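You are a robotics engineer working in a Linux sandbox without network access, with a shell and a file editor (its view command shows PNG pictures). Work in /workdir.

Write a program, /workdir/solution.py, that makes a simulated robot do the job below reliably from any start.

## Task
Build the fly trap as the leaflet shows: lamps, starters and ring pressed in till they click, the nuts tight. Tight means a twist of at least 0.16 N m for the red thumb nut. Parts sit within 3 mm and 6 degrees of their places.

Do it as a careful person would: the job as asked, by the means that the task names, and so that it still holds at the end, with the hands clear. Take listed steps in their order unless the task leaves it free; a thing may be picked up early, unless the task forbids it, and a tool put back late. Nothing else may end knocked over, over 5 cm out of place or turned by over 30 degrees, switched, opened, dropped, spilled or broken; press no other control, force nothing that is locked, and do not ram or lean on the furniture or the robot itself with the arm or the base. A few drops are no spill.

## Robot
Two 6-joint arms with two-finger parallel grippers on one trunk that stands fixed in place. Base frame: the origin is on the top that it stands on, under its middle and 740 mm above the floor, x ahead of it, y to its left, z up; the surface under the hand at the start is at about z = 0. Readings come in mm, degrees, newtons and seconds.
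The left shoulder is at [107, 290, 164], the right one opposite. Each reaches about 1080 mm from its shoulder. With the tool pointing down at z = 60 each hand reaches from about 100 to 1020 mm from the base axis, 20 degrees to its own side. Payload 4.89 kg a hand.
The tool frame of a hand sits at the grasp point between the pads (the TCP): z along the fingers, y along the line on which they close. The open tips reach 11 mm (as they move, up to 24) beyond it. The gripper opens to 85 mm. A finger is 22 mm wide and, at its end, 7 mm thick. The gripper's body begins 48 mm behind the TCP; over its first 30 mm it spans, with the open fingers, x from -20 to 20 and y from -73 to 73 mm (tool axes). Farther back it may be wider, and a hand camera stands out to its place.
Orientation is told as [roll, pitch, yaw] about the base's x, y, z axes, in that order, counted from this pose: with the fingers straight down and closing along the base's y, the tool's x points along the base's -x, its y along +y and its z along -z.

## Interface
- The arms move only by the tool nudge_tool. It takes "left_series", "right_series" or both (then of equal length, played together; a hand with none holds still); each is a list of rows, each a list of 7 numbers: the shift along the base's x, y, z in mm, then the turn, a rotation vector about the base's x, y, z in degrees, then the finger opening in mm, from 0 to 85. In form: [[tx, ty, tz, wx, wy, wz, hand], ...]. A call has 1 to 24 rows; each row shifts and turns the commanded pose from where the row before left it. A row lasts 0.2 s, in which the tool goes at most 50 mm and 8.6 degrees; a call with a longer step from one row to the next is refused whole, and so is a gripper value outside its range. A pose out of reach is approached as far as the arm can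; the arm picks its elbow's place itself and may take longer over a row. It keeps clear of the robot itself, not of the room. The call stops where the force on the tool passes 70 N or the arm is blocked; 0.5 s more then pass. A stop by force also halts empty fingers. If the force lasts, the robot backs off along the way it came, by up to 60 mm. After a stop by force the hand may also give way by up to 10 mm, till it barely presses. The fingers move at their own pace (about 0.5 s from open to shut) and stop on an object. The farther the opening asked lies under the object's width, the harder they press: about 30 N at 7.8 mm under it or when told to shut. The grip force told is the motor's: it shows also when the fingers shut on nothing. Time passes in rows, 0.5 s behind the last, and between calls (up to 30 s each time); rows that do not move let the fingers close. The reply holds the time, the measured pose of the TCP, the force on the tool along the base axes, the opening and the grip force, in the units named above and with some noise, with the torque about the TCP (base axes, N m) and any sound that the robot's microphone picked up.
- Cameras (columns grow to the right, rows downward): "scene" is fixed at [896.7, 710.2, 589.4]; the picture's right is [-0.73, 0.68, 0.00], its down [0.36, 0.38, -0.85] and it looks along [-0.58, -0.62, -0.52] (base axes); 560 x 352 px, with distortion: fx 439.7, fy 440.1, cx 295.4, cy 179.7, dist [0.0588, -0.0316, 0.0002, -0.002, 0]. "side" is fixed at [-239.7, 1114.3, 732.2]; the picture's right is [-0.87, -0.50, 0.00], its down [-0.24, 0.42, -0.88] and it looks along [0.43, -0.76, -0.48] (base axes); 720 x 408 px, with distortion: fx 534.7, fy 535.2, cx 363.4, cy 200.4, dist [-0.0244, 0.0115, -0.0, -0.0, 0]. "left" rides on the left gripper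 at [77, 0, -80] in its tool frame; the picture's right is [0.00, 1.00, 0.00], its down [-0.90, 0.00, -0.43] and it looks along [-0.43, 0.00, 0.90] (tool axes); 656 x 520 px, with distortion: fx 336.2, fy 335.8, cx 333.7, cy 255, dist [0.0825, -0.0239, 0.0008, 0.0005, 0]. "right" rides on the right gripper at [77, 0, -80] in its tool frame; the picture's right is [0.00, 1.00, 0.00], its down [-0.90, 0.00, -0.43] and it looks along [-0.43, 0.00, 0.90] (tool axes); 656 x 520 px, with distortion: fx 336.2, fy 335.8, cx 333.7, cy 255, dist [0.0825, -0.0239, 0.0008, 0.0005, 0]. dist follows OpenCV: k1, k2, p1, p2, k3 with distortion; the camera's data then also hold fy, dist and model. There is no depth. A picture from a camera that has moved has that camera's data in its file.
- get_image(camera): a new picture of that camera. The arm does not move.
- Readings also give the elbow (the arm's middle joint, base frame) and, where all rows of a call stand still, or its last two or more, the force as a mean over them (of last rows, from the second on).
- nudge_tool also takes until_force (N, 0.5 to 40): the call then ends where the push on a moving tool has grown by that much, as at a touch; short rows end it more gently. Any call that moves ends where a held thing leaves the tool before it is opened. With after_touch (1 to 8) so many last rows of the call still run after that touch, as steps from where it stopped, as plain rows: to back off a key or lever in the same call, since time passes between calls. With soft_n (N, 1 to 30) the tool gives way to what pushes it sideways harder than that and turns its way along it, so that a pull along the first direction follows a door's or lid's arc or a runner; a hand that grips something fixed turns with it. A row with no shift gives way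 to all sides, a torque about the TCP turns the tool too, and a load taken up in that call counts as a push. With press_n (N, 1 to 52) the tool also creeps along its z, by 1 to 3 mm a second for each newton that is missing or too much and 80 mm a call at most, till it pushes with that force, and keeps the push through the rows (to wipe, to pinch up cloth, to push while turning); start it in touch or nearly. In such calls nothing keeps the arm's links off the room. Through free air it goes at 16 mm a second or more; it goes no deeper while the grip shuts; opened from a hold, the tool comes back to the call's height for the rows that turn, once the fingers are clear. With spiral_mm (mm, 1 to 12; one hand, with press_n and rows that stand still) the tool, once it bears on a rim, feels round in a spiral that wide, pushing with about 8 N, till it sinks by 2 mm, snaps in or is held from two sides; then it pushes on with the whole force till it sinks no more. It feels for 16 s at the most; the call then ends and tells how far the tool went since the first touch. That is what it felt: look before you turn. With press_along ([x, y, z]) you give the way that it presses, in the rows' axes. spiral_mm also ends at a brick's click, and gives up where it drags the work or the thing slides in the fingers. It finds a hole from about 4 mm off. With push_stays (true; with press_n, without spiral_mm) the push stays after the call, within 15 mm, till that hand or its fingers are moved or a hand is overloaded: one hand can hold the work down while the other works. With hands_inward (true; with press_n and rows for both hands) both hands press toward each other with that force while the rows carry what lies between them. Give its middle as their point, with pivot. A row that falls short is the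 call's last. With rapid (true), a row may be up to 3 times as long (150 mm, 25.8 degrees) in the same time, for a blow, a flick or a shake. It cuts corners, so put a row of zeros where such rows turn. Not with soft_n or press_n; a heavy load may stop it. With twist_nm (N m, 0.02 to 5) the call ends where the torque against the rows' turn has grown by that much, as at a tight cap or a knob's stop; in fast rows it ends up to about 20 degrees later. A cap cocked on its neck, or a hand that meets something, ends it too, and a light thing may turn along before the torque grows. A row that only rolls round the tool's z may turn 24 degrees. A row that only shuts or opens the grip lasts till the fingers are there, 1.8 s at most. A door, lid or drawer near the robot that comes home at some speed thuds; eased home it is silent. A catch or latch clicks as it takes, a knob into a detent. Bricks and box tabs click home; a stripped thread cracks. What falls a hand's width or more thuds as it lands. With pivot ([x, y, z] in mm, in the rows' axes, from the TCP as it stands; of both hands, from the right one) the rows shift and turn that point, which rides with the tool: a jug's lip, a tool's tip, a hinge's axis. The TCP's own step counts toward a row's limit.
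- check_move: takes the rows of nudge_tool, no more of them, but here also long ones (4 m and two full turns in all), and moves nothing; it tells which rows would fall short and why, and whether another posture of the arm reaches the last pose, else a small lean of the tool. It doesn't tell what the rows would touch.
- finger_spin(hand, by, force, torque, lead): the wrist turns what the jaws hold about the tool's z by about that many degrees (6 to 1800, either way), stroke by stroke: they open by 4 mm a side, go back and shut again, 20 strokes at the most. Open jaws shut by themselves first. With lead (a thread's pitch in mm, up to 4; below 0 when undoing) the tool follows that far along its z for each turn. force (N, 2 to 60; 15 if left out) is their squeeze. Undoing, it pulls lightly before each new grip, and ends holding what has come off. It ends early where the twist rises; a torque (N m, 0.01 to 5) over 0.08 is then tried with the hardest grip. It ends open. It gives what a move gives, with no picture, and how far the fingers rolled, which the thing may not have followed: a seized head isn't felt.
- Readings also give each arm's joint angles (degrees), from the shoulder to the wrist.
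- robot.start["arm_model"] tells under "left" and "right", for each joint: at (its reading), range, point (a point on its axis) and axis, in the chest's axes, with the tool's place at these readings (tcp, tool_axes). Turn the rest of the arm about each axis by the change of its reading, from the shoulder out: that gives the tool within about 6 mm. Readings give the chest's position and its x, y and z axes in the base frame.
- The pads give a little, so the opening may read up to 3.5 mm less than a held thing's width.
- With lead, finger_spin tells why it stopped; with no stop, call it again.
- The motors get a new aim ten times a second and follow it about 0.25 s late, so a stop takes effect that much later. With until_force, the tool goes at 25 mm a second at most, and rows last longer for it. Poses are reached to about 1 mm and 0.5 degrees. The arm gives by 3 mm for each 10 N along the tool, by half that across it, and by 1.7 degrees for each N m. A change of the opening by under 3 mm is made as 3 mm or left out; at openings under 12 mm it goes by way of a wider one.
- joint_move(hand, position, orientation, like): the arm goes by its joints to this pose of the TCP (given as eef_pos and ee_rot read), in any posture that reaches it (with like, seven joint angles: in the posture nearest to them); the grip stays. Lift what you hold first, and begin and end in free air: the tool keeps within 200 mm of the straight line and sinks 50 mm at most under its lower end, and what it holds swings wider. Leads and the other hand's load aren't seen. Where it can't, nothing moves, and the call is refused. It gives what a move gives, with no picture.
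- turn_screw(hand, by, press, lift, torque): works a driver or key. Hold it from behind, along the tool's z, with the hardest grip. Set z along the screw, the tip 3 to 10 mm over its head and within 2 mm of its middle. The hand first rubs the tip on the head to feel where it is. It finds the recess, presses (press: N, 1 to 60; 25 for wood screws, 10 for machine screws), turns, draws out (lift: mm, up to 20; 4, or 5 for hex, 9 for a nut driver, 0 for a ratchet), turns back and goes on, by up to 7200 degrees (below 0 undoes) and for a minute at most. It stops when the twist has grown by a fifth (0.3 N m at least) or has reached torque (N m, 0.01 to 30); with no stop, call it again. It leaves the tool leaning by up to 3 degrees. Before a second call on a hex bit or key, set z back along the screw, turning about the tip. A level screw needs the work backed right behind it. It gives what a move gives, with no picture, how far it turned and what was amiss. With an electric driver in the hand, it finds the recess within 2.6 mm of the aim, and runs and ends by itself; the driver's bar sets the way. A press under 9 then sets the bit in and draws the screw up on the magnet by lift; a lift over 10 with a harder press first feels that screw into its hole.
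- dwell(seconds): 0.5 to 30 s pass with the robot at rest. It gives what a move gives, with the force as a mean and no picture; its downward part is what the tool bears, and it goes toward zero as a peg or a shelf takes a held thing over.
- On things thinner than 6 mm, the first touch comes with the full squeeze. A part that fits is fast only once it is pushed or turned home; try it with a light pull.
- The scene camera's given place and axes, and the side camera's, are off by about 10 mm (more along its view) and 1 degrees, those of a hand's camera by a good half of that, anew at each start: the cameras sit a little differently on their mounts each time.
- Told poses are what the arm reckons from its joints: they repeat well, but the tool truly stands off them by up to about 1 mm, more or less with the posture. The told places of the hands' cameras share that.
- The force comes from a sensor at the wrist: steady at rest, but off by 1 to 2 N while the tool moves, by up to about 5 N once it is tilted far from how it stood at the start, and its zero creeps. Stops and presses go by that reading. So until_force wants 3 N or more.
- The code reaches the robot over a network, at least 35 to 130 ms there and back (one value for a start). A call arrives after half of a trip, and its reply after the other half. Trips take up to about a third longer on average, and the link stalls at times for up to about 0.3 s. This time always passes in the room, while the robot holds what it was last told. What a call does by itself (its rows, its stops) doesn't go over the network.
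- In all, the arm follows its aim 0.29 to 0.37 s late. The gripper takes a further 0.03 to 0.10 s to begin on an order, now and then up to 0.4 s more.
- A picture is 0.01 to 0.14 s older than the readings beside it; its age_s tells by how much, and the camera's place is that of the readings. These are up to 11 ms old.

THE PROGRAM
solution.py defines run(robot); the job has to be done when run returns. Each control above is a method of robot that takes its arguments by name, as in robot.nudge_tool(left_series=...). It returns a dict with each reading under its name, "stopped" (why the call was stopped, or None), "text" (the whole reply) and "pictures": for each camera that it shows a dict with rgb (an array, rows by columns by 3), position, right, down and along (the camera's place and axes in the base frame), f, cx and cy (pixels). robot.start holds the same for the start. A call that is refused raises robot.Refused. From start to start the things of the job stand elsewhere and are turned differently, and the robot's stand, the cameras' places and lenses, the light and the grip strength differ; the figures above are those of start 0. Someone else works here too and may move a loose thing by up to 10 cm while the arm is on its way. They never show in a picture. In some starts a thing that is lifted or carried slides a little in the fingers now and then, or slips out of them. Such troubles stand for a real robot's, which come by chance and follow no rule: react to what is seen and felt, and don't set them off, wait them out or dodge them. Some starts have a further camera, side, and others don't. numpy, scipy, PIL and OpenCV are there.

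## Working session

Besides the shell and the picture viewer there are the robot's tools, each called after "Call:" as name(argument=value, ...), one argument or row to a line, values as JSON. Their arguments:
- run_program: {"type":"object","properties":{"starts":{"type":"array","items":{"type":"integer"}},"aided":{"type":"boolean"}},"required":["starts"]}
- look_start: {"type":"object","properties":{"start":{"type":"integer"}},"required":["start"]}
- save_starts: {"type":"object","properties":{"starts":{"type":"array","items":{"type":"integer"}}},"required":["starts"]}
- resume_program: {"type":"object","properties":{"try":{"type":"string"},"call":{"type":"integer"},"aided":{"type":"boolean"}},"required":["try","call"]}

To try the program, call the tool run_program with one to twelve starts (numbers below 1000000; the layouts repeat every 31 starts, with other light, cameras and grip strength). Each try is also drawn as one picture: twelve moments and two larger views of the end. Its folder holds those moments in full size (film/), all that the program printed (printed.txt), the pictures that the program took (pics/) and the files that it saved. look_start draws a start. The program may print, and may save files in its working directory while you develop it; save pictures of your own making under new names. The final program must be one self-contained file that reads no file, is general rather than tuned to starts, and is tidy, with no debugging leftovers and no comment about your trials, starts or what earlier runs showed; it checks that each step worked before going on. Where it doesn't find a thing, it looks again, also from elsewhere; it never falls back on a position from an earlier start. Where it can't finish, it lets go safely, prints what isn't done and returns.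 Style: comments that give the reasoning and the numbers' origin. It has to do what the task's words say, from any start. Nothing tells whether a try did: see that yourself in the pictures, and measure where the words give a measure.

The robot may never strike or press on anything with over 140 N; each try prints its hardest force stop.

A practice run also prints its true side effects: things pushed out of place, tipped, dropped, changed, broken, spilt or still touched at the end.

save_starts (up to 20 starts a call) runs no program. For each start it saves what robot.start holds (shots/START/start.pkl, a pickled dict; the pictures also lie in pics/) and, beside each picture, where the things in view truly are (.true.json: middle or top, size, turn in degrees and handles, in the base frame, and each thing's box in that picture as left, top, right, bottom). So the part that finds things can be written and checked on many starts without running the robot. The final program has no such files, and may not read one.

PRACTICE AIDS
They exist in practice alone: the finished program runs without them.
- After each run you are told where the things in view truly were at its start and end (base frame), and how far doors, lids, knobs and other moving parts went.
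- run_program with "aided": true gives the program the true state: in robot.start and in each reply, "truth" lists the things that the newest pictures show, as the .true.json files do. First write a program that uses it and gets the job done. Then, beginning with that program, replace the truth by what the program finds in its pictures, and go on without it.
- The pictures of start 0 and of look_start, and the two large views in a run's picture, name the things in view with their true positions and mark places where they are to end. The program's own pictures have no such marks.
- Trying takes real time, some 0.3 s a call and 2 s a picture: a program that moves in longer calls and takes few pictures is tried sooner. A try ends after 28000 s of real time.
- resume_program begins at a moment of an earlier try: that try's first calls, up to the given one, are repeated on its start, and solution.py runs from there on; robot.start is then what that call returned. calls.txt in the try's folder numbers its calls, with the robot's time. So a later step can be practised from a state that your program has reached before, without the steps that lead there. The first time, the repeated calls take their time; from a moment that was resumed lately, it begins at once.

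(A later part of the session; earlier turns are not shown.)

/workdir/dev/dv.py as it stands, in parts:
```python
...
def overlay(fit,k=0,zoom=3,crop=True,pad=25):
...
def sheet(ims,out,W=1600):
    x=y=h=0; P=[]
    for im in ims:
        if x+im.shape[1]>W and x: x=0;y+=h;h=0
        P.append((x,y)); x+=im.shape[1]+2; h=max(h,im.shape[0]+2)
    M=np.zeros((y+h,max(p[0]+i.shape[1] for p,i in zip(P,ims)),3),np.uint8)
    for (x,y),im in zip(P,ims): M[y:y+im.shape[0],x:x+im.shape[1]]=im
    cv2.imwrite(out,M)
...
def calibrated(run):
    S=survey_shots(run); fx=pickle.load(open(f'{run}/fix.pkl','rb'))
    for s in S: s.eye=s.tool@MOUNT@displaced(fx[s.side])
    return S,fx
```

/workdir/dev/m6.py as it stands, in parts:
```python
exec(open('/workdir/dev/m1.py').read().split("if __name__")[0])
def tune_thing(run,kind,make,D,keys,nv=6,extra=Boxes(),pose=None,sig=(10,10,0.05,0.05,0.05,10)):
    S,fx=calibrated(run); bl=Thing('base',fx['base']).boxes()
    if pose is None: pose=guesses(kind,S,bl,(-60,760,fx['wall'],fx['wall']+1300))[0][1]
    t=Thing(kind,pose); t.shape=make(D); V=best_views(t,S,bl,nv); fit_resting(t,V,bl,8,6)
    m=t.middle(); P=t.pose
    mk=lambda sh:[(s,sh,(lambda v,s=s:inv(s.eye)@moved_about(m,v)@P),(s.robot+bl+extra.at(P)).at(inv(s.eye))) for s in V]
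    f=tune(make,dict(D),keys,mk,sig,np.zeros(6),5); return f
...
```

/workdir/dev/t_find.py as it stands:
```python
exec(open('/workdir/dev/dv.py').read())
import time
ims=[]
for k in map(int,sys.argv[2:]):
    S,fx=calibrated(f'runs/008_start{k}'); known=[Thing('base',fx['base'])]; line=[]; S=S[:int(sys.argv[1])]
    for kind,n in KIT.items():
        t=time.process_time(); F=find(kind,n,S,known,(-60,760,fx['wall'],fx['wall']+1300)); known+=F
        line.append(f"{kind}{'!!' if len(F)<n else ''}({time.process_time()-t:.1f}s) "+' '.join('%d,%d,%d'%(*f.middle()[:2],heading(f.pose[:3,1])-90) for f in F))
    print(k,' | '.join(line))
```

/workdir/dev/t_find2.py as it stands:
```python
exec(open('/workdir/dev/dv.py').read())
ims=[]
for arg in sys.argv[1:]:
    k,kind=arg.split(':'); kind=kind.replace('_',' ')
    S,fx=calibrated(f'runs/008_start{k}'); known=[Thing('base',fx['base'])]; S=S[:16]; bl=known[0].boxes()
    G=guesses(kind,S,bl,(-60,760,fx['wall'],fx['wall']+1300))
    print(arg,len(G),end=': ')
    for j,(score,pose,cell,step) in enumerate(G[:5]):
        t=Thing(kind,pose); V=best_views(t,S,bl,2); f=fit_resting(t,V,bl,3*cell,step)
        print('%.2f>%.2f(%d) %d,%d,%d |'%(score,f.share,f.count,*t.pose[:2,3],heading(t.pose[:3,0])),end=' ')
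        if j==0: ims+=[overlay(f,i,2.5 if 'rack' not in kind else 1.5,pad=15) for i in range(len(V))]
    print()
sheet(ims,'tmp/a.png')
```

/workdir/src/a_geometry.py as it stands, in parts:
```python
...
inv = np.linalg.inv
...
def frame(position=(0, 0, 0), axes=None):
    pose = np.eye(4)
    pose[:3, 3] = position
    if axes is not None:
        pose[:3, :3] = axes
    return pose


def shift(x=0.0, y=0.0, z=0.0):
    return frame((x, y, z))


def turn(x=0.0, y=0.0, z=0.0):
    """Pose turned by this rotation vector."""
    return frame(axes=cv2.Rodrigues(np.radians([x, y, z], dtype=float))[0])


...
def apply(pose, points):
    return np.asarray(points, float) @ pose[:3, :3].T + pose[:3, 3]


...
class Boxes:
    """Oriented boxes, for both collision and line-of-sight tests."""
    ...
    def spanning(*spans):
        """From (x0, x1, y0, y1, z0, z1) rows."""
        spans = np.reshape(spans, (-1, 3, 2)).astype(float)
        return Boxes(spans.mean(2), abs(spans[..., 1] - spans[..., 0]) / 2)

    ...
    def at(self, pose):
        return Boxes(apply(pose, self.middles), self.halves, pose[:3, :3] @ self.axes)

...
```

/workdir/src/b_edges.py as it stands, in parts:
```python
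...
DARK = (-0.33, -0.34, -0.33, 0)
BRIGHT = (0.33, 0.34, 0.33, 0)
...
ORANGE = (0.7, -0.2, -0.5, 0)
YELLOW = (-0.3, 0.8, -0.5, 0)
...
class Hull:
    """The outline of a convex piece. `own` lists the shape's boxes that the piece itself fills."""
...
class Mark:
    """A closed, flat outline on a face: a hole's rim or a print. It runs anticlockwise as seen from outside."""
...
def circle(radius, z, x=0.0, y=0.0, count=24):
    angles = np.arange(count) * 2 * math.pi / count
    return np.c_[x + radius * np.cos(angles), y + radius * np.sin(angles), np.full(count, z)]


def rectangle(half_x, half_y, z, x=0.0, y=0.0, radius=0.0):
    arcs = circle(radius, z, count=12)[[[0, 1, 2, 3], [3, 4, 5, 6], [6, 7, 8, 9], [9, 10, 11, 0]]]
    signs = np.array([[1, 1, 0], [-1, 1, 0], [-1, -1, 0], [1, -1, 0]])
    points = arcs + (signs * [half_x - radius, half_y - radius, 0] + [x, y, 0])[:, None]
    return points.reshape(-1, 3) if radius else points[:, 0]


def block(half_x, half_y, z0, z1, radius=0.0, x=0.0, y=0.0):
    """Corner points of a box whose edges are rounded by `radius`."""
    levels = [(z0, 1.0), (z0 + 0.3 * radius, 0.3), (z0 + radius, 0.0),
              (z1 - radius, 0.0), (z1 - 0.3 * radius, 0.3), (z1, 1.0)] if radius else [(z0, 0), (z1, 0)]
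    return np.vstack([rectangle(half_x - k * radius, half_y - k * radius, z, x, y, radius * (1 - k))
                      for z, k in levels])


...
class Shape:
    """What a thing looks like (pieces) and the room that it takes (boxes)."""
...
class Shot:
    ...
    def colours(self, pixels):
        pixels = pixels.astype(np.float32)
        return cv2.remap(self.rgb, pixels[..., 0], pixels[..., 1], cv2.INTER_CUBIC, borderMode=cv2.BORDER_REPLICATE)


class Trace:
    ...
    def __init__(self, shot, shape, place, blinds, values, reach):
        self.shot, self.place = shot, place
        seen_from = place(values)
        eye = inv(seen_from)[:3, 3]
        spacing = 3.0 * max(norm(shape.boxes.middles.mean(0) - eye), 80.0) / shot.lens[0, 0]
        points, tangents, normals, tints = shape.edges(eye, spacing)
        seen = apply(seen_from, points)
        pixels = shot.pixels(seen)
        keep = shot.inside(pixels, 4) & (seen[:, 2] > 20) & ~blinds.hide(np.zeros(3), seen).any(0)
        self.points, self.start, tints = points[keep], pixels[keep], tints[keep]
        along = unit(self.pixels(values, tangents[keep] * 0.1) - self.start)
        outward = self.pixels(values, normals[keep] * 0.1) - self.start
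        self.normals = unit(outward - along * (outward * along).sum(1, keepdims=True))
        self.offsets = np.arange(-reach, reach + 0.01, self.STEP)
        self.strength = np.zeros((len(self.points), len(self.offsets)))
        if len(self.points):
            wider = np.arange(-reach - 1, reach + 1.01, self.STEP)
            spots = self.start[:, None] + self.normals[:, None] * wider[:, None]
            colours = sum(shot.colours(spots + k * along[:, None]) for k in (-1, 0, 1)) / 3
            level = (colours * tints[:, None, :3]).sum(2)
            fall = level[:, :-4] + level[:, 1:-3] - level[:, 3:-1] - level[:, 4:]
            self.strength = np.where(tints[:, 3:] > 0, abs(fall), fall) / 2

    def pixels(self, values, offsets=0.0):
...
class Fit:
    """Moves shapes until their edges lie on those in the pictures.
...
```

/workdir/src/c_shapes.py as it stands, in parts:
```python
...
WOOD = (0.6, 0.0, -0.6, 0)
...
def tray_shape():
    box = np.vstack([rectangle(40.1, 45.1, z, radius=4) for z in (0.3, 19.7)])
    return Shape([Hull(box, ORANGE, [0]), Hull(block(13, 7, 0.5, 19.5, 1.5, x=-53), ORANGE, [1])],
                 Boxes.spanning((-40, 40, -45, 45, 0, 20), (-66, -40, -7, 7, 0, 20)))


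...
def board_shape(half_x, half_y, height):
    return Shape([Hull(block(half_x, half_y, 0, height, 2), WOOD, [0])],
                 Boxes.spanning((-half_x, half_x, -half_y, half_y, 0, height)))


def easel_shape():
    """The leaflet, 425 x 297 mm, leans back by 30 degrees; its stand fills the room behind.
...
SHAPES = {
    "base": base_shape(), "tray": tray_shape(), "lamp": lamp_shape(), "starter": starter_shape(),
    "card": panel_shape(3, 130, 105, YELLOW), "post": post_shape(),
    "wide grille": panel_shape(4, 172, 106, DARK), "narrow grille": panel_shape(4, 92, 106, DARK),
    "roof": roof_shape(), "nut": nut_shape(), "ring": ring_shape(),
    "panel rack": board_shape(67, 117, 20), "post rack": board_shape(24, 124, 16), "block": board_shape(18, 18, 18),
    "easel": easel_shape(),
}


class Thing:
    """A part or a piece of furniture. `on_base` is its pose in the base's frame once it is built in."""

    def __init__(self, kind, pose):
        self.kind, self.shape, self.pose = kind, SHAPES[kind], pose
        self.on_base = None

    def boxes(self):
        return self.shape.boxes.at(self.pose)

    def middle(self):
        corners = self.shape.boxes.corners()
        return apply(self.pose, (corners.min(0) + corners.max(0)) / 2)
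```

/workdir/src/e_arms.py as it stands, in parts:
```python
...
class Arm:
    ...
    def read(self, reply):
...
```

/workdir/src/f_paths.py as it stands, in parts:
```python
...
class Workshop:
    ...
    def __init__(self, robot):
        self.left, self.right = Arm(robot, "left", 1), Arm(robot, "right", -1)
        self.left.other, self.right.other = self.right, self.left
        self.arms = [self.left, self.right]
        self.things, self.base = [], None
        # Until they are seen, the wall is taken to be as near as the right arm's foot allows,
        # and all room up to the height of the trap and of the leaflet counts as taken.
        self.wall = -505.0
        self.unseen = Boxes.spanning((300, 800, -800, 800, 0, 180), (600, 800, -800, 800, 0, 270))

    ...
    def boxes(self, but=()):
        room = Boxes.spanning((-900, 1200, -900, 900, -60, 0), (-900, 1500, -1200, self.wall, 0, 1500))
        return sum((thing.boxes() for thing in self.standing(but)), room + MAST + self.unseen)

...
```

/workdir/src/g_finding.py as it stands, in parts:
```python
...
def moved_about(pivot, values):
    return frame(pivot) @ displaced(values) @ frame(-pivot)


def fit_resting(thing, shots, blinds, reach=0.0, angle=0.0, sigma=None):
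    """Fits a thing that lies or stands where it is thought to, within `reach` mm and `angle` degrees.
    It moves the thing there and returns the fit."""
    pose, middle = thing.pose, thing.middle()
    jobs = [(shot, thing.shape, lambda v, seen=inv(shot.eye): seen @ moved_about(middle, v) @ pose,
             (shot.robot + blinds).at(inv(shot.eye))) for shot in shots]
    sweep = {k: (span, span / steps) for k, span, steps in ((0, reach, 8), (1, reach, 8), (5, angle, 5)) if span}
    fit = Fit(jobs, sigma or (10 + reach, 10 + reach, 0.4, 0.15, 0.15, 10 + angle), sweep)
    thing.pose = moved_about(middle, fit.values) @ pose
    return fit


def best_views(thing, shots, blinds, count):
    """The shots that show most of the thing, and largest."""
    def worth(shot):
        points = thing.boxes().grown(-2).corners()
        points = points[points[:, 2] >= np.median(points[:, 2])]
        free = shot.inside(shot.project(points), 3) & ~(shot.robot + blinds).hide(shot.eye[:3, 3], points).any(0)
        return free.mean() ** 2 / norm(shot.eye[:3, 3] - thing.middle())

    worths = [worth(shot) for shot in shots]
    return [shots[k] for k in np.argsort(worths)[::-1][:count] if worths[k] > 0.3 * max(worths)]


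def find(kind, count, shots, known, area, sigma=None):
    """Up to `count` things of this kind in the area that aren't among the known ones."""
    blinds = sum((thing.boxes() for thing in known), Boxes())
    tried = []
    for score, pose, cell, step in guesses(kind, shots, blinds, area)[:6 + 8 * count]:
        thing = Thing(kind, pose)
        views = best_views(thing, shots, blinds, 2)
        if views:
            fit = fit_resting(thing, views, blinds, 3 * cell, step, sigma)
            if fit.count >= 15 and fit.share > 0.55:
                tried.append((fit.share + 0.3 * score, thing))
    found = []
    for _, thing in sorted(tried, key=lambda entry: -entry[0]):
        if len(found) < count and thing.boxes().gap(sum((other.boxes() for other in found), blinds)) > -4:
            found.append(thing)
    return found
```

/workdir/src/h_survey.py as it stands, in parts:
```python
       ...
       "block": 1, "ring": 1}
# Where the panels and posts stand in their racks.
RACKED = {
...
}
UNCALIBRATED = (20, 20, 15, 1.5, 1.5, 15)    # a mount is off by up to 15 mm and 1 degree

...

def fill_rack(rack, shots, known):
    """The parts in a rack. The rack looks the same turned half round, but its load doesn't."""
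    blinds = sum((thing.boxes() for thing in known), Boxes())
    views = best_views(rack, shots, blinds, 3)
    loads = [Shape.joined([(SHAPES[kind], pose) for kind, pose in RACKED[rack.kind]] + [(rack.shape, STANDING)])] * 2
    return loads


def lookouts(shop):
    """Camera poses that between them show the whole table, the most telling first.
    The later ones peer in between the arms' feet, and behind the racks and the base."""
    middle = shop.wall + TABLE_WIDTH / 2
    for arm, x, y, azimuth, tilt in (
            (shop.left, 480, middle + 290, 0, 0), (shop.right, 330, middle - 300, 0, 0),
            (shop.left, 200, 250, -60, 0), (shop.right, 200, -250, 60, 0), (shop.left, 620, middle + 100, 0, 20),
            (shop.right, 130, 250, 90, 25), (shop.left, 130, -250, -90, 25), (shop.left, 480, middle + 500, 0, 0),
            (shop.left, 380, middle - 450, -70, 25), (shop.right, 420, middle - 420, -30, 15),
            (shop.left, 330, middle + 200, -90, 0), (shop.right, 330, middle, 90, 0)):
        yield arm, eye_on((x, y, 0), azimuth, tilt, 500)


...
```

View /workdir/tmp/a.png

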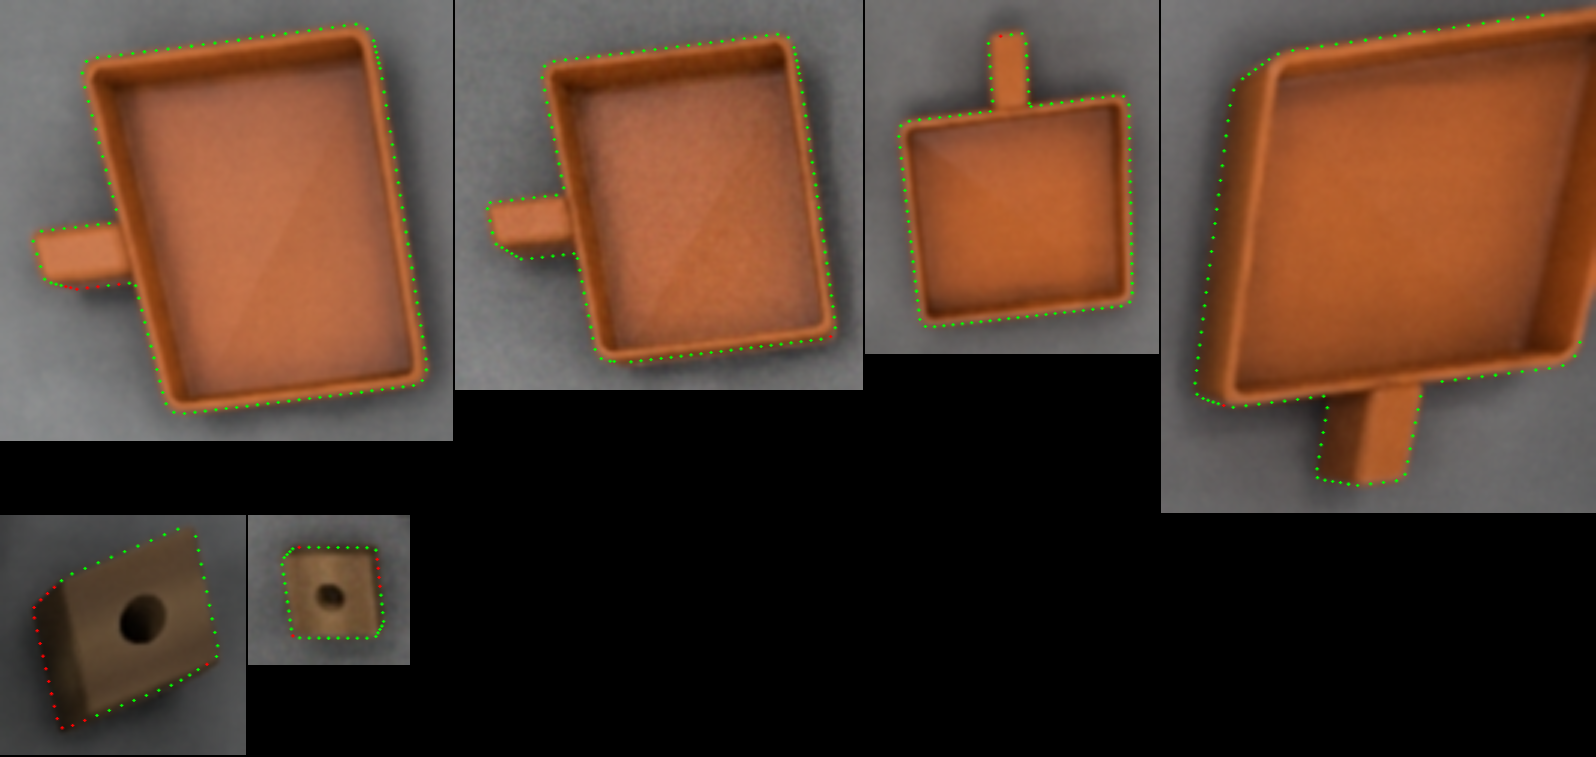

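```bash
cd /workdir; cp src/b_edges.py tmp/b_edges.bak; python - <<'E'
s=open('src/b_edges.py').read()
s=s.replace("""            level = (colours * tints[:, None, :3]).sum(2)
""","""            level = (colours * tints[:, None, :3]).sum(2)
            # A pure colour difference is taken relative to the brightness, so that shaded sides still count.
            level *= np.where(abs(tints[:, :3].sum(1, keepdims=True)) < 0.01, 1.2 / (colours.max(2) + 0.2), 1)
""")
open('src/b_edges.py','w').write(s)
E
python dev/m6.py
```

```text
{'x0': 39.73, 'y0': 44.12, 'z0': 0.3, 'x1': 40.39, 'y1': 45.64, 'z1': 17.22, 'hl': 12.38, 'hw': 7.22, 'hz': 20.02} [-0.38  0.37  0.   -0.   -0.    0.28] 0.91
{'x0': 40.56, 'y0': 43.99, 'z0': 0.3, 'x1': 40.76, 'y1': 46.32, 'z1': 16.35, 'hl': 13.24, 'hw': 7.3, 'hz': 18.97} [ 0.52 -0.75  0.    0.    0.    0.5 ] 0.93
{'x0': 39.96, 'y0': 43.84, 'z0': 0.3, 'x1': 41.03, 'y1': 45.79, 'z1': 16.81, 'hl': 12.75, 'hw': 7.13, 'hz': 20.44} [ 0.46 -0.32  0.    0.   -0.   -0.04] 0.97
{'x0': 39.42, 'y0': 44.15, 'z0': 0.3, 'x1': 40.98, 'y1': 45.89, 'z1': 16.68, 'hl': 12.73, 'hw': 7.34, 'hz': 18.89} [ 0.24  0.12 -0.   -0.   -0.    0.48] 0.94
{'x0': 39.24, 'y0': 44.57, 'z0': 0.3, 'x1': 40.36, 'y1': 45.12, 'z1': 18.35, 'hl': 12.66, 'hw': 6.96, 'hz': 20.54} [-0.23  0.12  0.    0.    0.    0.01] 0.95
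{'x': 24.74, 'y': 124.67, 'z': 18.35} [-0.19  1.1   0.01  0.   -0.   -0.12] 0.69
{'x': 25.05, 'y': 124.77, 'z': 17.48} [ 0.07  0.67  0.01 -0.    0.   -0.73] 0.79
{'x': 25.22, 'y': 124.9, 'z': 16.59} [ 0.48  1.08  0.   -0.    0.    0.68] 0.84
{'x': 24.92, 'y': 124.65, 'z': 17.92} [-0.34  0.82  0.01  0.   -0.   -0.48] 0.79
{'x': 25.34, 'y': 124.82, 'z': 16.33} [-1.34 -0.06  0.   -0.   -0.   -0.1 ] 0.76
{'x': 66.06, 'y': 118.2, 'z': 22.58} [-1.03  1.18  0.01 -0.    0.   -0.06] 0.62
{'x': 67.17, 'y': 118.0, 'z': 22.33} [-0.15  1.64  0.    0.01 -0.   -0.12] 0.69
{'x': 67.73, 'y': 118.29, 'z': 21.29} [ 0.53  1.65  0.01  0.01  0.01 -0.05] 0.86
{'x': 67.9, 'y': 118.21, 'z': 21.43} [ 0.55  1.66  0.    0.    0.01 -0.13] 0.85
{'x': 67.68, 'y': 117.73, 'z': 22.54} [ 0.96  0.51  0.01  0.    0.   -0.27] 0.78
{'x': 68.17, 'y': 118.56, 'z': 20.81} [-0.36  1.7   0.    0.    0.01 -0.6 ] 0.81
{'x': 19.8, 'y': 19.67, 'z': 19.45} [ 0.24  0.08  0.   -0.    0.    0.31] 0.86
```

```bash
cd /workdir; cp tmp/b_edges.bak src/b_edges.py; python - <<'E'
s=open('src/b_edges.py').read()
s=s.replace("""            level = (colours * tints[:, None, :3]).sum(2)
""","""            # In the shade the same edge has less contrast, so it counts up to twice.
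            level = (colours * tints[:, None, :3]).sum(2) / np.clip(colours.max(2).max(1, keepdims=True), 0.5, 1)
""")
open('src/b_edges.py','w').write(s)
s=open('src/c_shapes.py').read()
s=s.replace("""    box = np.vstack([rectangle(40.1, 45.1, z, radius=4) for z in (0.3, 19.7)])
    return Shape([Hull(box, ORANGE, [0]), Hull(block(13, 7, 0.5, 19.5, 1.5, x=-53), ORANGE, [1])],
                 Boxes.spanning((-40, 40, -45, 45, 0, 20), (-66, -40, -7, 7, 0, 20)))""",
"""    box = np.vstack([rectangle(39.2, 43.8, 0.3, radius=4), rectangle(40, 45.1, 17, radius=4)])
    return Shape([Hull(box, ORANGE, [0]), Hull(block(12.8, 6.7, 0.5, 19.7, 1.5, x=-52.8), ORANGE, [1])],
                 Boxes.spanning((-40, 40, -45, 45, 0, 17), (-66, -40, -7, 7, 0, 20)))""")
s=s.replace("""    "panel rack": board_shape(67, 117, 20), "post rack": board_shape(24, 124, 16), "block": board_shape(18, 18, 18),
    "easel": easel_shape(),
}
""","""    "panel board": board_shape(67.5, 117.6, 22), "post board": board_shape(24.5, 124.4, 17),
    "block": board_shape(19.5, 19.5, 20), "easel": easel_shape(),
}
# The two racks: a board, and where the parts stand in it.
RACKS = {
    "panel rack": [("panel board", shift()), ("card", shift(-18, 0, 6)), ("narrow grille", shift(-54, 61, 6)),
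                   ("narrow grille", shift(-54, -61, 6)), ("wide grille", shift(18, 0, 6)),
                   ("wide grille", shift(54, 0, 6))],
    "post rack": [("post board", shift())] + [("post", shift(0, y, 16)) for y in (3, 39, 75, 111)],
}


def rack_shape(kind, tell_tales):
    \"\"\"A full rack. The board looks the same turned half round; the tell-tale marks on its load don't.\"\"\"
    board = SHAPES[RACKS[kind][0][0]]
    return Shape(board.pieces + tell_tales, sum((SHAPES[part].boxes.at(pose) for part, pose in RACKS[kind]), Boxes()))


SHAPES["panel rack"] = rack_shape("panel rack", [Hull(block(1.5, 65, 60, 111, x=-18), YELLOW, range(6))])
SHAPES["post rack"] = rack_shape("post rack", [Mark(circle(3.4, 128, *pose[:2, 3]), DARK, range(5))
                                               for _, pose in RACKS["post rack"][1:]])
""")
open('src/c_shapes.py','w').write(s)
s=open('src/h_survey.py').read()
a=s.index("# Where the panels and posts stand"); b=s.index("UNCALIBRATED")
s=s[:a]+s[b:]
a=s.index("def fill_rack"); b=s.index("def lookouts")
s=s[:a]+s[b:]
open('src/h_survey.py','w').write(s)
s=open('src/f_paths.py').read()
s=s.replace("Boxes.spanning((300, 800, -800, 800, 0, 180), (600, 800, -800, 800, 0, 270))","Boxes.spanning(*[(x, 800, -800, 800, 0, z) for x, z in ((245, 130), (290, 180), (560, 270))])")
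open('src/f_paths.py','w').write(s)
E
python dev/t_find.py 16 2 5 7 8 11 13; python dev/t_find2.py 2:lamp 2:nut 2:easel 2:panel_rack 5:post_rack
```

```text
2 roof(1.1s) 423,-267,0 | easel!!(0.3s)  | panel rack(0.9s) 449,373,-1 | post rack(0.4s) 332,365,0 | tray(0.8s) 176,-24,1 | lamp!!(0.9s) 479,551,24 | starter(2.1s) 306,573,-154 237,244,-168 | nut!!(3.2s) 271,-281,1 419,-411,-3 | block(1.0s) 263,454,-243 | ring(1.8s) 200,488,-265
5 roof(1.2s) 465,-425,0 | easel(0.3s) 653,-424,0 | panel rack(0.7s) 492,170,-6 | post rack(0.4s) 360,181,-4 | tray(0.8s) 121,-235,-82 | lamp(1.0s) 100,-88,-156 86,161,14 | starter(2.2s) 235,-110,-140 258,265,16 | nut(3.1s) 312,-392,40 471,-572,-182 269,-363,-137 284,-467,-10 | block(0.9s) 255,194,0 | ring(1.5s) 198,153,-181
7 roof(1.3s) 465,-325,0 | easel(0.3s) 651,-323,0 | panel rack(0.4s) 579,187,4 | post rack(0.4s) 397,202,-6 | tray(0.6s) 262,-286,-242 | lamp(0.8s) 359,455,-199 98,245,-128 | starter(2.3s) 188,70,-258 145,332,-134 | nut(3.0s) 153,-118,0 360,-534,-1 133,-325,-269 321,-412,-32 | block(0.9s) 254,294,-89 | ring(1.7s) 273,43,43
8 roof(1.0s) 399,-225,7 | easel(0.3s) 654,-227,0 | panel rack(0.4s) 526,327,6 | post rack(0.4s) 351,345,2 | tray(0.6s) 160,-74,-83 | lamp(0.9s) 358,184,-187 209,65,59 | starter(2.0s) 279,259,-144 123,142,32 | nut(3.0s) 247,-237,4 270,-339,0 214,-301,-4 158,-308,-2 | block(0.8s) 254,395,89 | ring(1.5s) 337,514,9
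11 roof(1.2s) 434,-295,0 | easel(0.4s) 651,-325,0 | panel rack(0.7s) 478,226,-15 | post rack(0.5s) 330,217,1 | tray(0.5s) 415,-549,-200 | lamp(1.0s) 197,11,84 395,410,-171 | starter(1.8s) 56,164,35 155,370,-98 | nut(2.7s) 231,-304,43 181,-143,-187 178,-408,1 189,-529,5 | block(0.8s) 254,294,89 | ring(1.6s) 218,180,0
13 roof(1.4s) 412,-261,0 | easel(0.4s) 604,-273,0 | panel rack(0.9s) 404,257,4 | post rack(0.5s) 272,283,-179 | tray(0.5s) 51,-292,-187 | lamp(1.0s) 171,94,46 169,-23,-186 | starter(1.8s) 519,243,-213 17,174,-92 | nut(2.8s) 219,-97,0 268,-480,5 162,-332,37 265,-160,-97 | block(0.9s) 204,344,0 | ring(1.5s) 195,194,5
2:lamp 4: 1.17>0.81(175) 433,530,-155 | 1.14>0.52(165) 555,584,23 | 1.08>0.25(218) 640,51,-70 | 1.07>0.44(245) 589,175,113 | 
2:nut 38: 1.12>0.79(28) 419,-411,-3 | 1.12>0.79(28) 419,-411,86 | 1.12>0.79(28) 419,-411,176 | 1.12>0.79(28) 419,-411,-93 | 1.11>0.48(64) 177,-166,1 | 
2:easel 2: 0.88>0.54(118) 564,-173,1 | 0.88>0.00(0) 550,-168,180 | 
2:panel_rack 6: 0.97>0.82(378) 449,373,-1 | 0.97>0.59(385) 449,373,178 | 0.73>0.18(429) 424,323,90 | 0.73>0.15(468) 424,322,-89 | 0.70>0.15(381) 425,423,90 | 
5:post_rack 10: 0.89>0.52(279) 362,185,175 | 0.89>0.99(264) 360,181,-4 | 0.79>0.46(150) 545,159,173 | 0.79>0.49(140) 546,169,-6 | 0.72>0.32(286) 451,170,173 | 
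```

View /workdir/tmp/a.png

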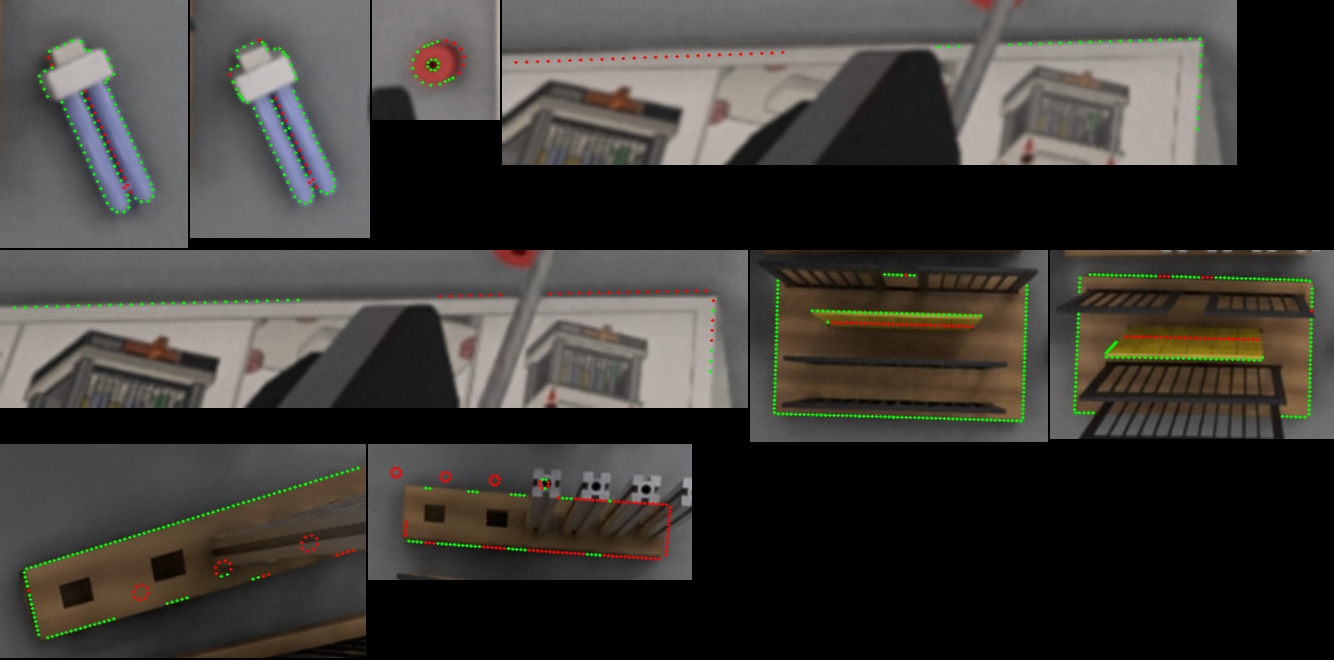

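```bash
cd /workdir; cat > dev/m7.py <<'E'
exec(open('/workdir/dev/dv.py').read())
for k in (2,5,7,8,11,13):
    S,fx=calibrated(f'runs/008_start{k}'); B=fx['base']; deck=apply(B,(0,0,45))
    for side in ('left','right'):
        out=[]
        for s in S:
            if s.side!=side: continue
            t=Thing('base',B); f=fit_resting(t,[s],Boxes(),3,0,(5,5,5,1,1,2))
            if f.count>250 and f.share>0.8: out.append(np.r_[apply(t.pose,(0,0,45))-deck,f.values[3:]])
        o=np.array(out); print(k,side,len(o),'mean',o.mean(0),'sd',o.std(0))
        if k==2: print(o)
E
python dev/m7.py
```

```text
2 left 12 mean [ 1.22  0.44  1.03  0.   -0.08  0.21] sd [0.3  0.25 0.34 0.12 0.12 0.03]
[[ 1.67  0.4   1.14 -0.02 -0.02  0.19]
 [ 1.19  0.32  0.51 -0.03 -0.11  0.25]
 [ 0.95  0.48  1.26  0.14  0.01  0.18]
 [ 0.99  0.73  1.32 -0.   -0.03  0.2 ]
 [ 1.03  0.63  1.04 -0.03 -0.19  0.22]
 [ 0.98  0.35  0.98 -0.04 -0.14  0.24]
 [ 0.87  0.65  0.83  0.16 -0.24  0.22]
 [ 0.94  0.75  0.87  0.18 -0.14  0.16]
 [ 1.81  0.55  1.18  0.12 -0.11  0.23]
 [ 1.42  0.37  0.79 -0.24 -0.24  0.27]
 [ 1.41 -0.18  0.64 -0.14  0.14  0.22]
 [ 1.34  0.2   1.83 -0.06  0.08  0.16]]
2 right 9 mean [ 0.05 -0.26 -0.19  0.03 -0.09  0.  ] sd [0.2  0.36 0.34 0.12 0.2  0.03]
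[[-0.03  0.18  0.1   0.03 -0.16 -0.01]
 [ 0.05 -0.06  0.2   0.05  0.18  0.07]
 [-0.08  0.02 -0.04 -0.09 -0.03 -0.01]
 [ 0.06 -0.14 -0.03  0.05 -0.03 -0.02]
 [ 0.33 -0.36 -0.65 -0.03 -0.08  0.01]
 [-0.03  0.1   0.07  0.05 -0.02 -0.02]
 [-0.19 -0.38 -0.63  0.21  0.1  -0.01]
 [-0.13 -0.83 -0.68 -0.18 -0.18 -0.02]
 [ 0.46 -0.87 -0.09  0.19 -0.55  0.02]]
5 left 10 mean [-0.39  0.1   0.15 -0.02  0.06 -0.08] sd [0.38 0.21 0.24 0.1  0.14 0.03]
5 right 9 mean [ 0.04 -0.17 -0.22  0.05 -0.03  0.02] sd [0.1  0.45 0.31 0.08 0.13 0.04]
7 left 11 mean [-0.18 -0.46  0.12  0.05 -0.02  0.06] sd [0.11 0.16 0.28 0.07 0.18 0.03]
7 right 9 mean [ 0.   -0.14 -0.06  0.11 -0.05  0.01] sd [0.14 0.25 0.28 0.07 0.17 0.03]
8 left 11 mean [ 0.26 -0.23 -1.24  0.07 -0.    0.01] sd [0.18 0.33 0.59 0.12 0.13 0.05]
8 right 9 mean [-0.14  0.   -0.24  0.2  -0.12  0.  ] sd [0.25 0.24 0.27 0.07 0.19 0.03]
11 left 10 mean [-0.12 -0.12 -0.2  -0.01  0.08  0.17] sd [0.21 0.48 0.25 0.13 0.17 0.03]
11 right 9 mean [ 0.02 -0.23 -0.2   0.06 -0.03 -0.  ] sd [0.12 0.33 0.24 0.08 0.08 0.02]
13 left 12 mean [-0.03  0.19  0.72 -0.   -0.17 -0.01] sd [0.4  0.33 0.29 0.22 0.1  0.05]
13 right 10 mean [ 0.07  0.12 -0.17  0.1  -0.11 -0.01] sd [0.29 0.37 0.36 0.11 0.15 0.02]
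```

```bash
cd /workdir; python - <<'E'
s=open('src/g_finding.py').read()
a=s.index("def fit_resting"); b=s.index("def best_views")
s=s[:a]+'''def fit_resting(thing, shots, blinds, reach=0.0, angle=0.0, sigma=None):
    """Fits a thing that lies or stands where it is thought to, within `reach` mm and `angle` degrees, as the first
    shot sees it. The others may differ by 1 mm, as the two arms do. It moves the thing there and returns the fit."""
    def job(k, shot):
        def place(values):
            slack = values[3 + 3 * k:6 + 3 * k] if k else np.zeros(3)
            return seen @ moved_about(middle + slack, values) @ frame(slack) @ pose

        seen = inv(shot.eye)
        return shot, thing.shape, place, (shot.robot + blinds).at(seen)

    pose, middle = thing.pose, thing.middle()
    sweep = {k: (span, span / steps) for k, span, steps in ((0, reach, 8), (1, reach, 8), (5, angle, 5)) if span}
    sigma = sigma or (10 + reach, 10 + reach, 0.4, 0.15, 0.15, 10 + angle)
    fit = Fit([job(k, shot) for k, shot in enumerate(shots)], [*sigma] + [0.8] * (3 * len(shots) - 3), sweep)
    thing.pose = moved_about(middle, fit.values) @ pose
    return fit


'''+s[b:]
s=s.replace("views = best_views(thing, shots, blinds, 2)","views = best_views(thing, shots, blinds, 4 if kind in RACKS else 2)")
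open('src/g_finding.py','w').write(s)
s=open('src/c_shapes.py').read()
a=s.index('SHAPES["panel rack"] =')
s=s[:a]+'''SHAPES["panel rack"] = rack_shape("panel rack", [Hull(block(1.5, 65, 60, 111, x=-18), YELLOW, range(6))])
SHAPES["post rack"] = rack_shape("post rack", [Mark(rectangle(7, 9, 16, y=y), DARK, [0]) for y in (-48, -98)]
                                 + [Mark(circle(3.4, 128, y=y), DARK, range(5)) for y in (3, 39, 75, 111)])
'''+s[s.index('\n\nclass Thing'):]
open('src/c_shapes.py','w').write(s)
E
cat > dev/m8.py <<'E'
exec(open('/workdir/dev/m6.py').read().split("if __name__")[0])
def easel(d):
    lean = shift(-10,0,d['z']) @ turn(y=d['a'])
    face = Boxes.spanning((-1, 8, -213, 213, 0, 40), (-1, 60, -213, 213, 40, 298)).at(lean)
    return Shape([Hull(apply(lean, block(0.5, d['w'], 0, d['h'])), BRIGHT, [0,1])],face)
ims=[]
for k in (2,5,7,8,11):
    S,fx=calibrated(f'runs/008_start{k}'); y=fx['base'][1,3]
    f=tune_thing(f'runs/008_start{k}','easel',easel,dict(z=3,a=30,w=212.5,h=297),['z','a','w','h'],12,pose=shift(562,y-274))
ims+=[overlay(f,i,0.6,crop=False) for i in range(8)]
def rack(d): return Shape([Hull(block(24.5,124.4,0,17,2),WOOD,[0])]+[Mark(rectangle(d['a'], d['b'], 16, y=y), DARK, [0]) for y in (d['y1'],d['y2'])]+[Mark(circle(3.4, 128, y=d['p']+36*i), DARK, range(5)) for i in range(4)],SHAPES['post rack'].boxes)
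for k,p in ((7,shift(397,202)@turn(z=-6)),(8,shift(351,345)@turn(z=2)),(11,shift(330,217)@turn(z=1))):
    f=tune_thing(f'runs/008_start{k}','post rack',rack,dict(a=7,b=9,y1=-48,y2=-98,p=3),['a','b','y1','y2','p'],6,pose=p)
ims+=[overlay(f,i,2,pad=10) for i in range(2)]
sheet(ims,'tmp/a.png')
E
python dev/m8.py
```

```text
Traceback (most recent call last):
  File "/workdir/dev/m8.py", line 1, in <module>
    exec(open('/workdir/dev/m6.py').read().split("if __name__")[0])
    ~~~~^^^^^^^^^^^^^^^^^^^^^^^^^^^^^^^^^^^^^^^^^^^^^^^^^^^^^^^^^^^
  File "<string>", line 1
    exec(open('/workdir/dev/m1.py').read().split("
                                                 ^
SyntaxError: unterminated string literal (detected at line 1)
```

View /workdir/tmp/a.png

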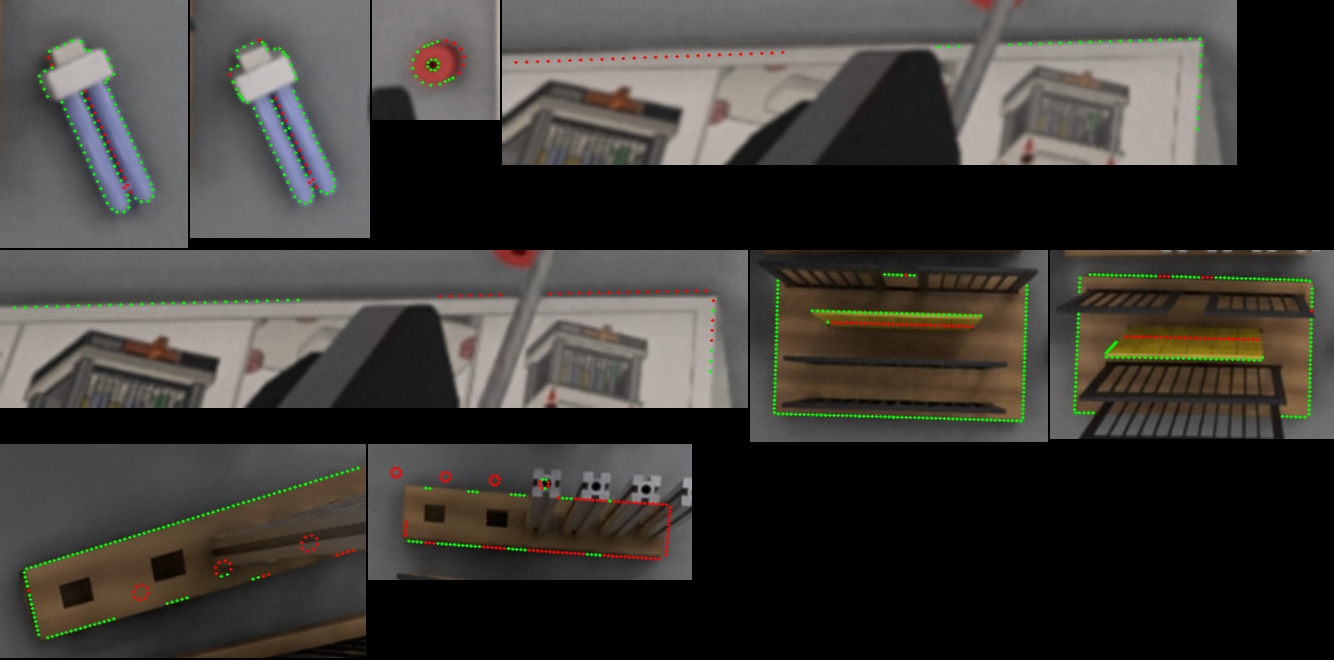

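```bash
cd /workdir; sed -i '1s/.*/exec(open("\/workdir\/dev\/m6.py").read().split("\\nif __name__")[0])/' dev/m8.py; python dev/m8.py
```

```text
{'z': 2.12, 'a': 29.63, 'w': 212.48, 'h': 297.0} [ 0.29 -0.52  0.   -0.    0.   -0.01] 0.58
{'z': 5.29, 'a': 30.34, 'w': 212.44, 'h': 297.0} [-1.11 -0.59 -0.   -0.01 -0.   -0.03] 0.86
{'z': 4.89, 'a': 30.27, 'w': 212.5, 'h': 297.0} [-0.94 -0.71  0.   -0.    0.   -0.  ] 0.86
{'z': 6.43, 'a': 29.59, 'w': 212.5, 'h': 297.0} [-1.87 -0.04 -0.    0.    0.    0.06] 0.78
{'z': 3.65, 'a': 29.19, 'w': 212.44, 'h': 297.0} [-0.52 -0.6   0.    0.    0.    0.07] 0.84Traceback (most recent call last):
  File "/workdir/dev/m8.py", line 10, in <module>
    ims+=[overlay(f,i,0.6,crop=False) for i in range(8)]
          ~~~~~~~^^^^^^^^^^^^^^^^^^^^
  File "<string>", line 24, in overlay
IndexError: list index out of range
```

```bash
cd /workdir; sed -i 's/for i in range(8)\]/for i in range(len(f.jobs))][:4]/' dev/m8.py; python dev/m8.py | tail -3
```

```text
{'a': 8.0, 'b': 7.56, 'y1': -48.44, 'y2': -97.23, 'p': 2.16} [ 0.1   0.51  0.   -0.01 -0.   -0.01] 0.88
{'a': 8.0, 'b': 7.25, 'y1': -46.45, 'y2': -96.94, 'p': 2.21} [-0.09  0.17  0.    0.   -0.    0.05] 0.85
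{'a': 8.05, 'b': 7.38, 'y1': -46.74, 'y2': -96.6, 'p': 2.19} [-0.13  0.29  0.01 -0.    0.    0.02] 0.89
```

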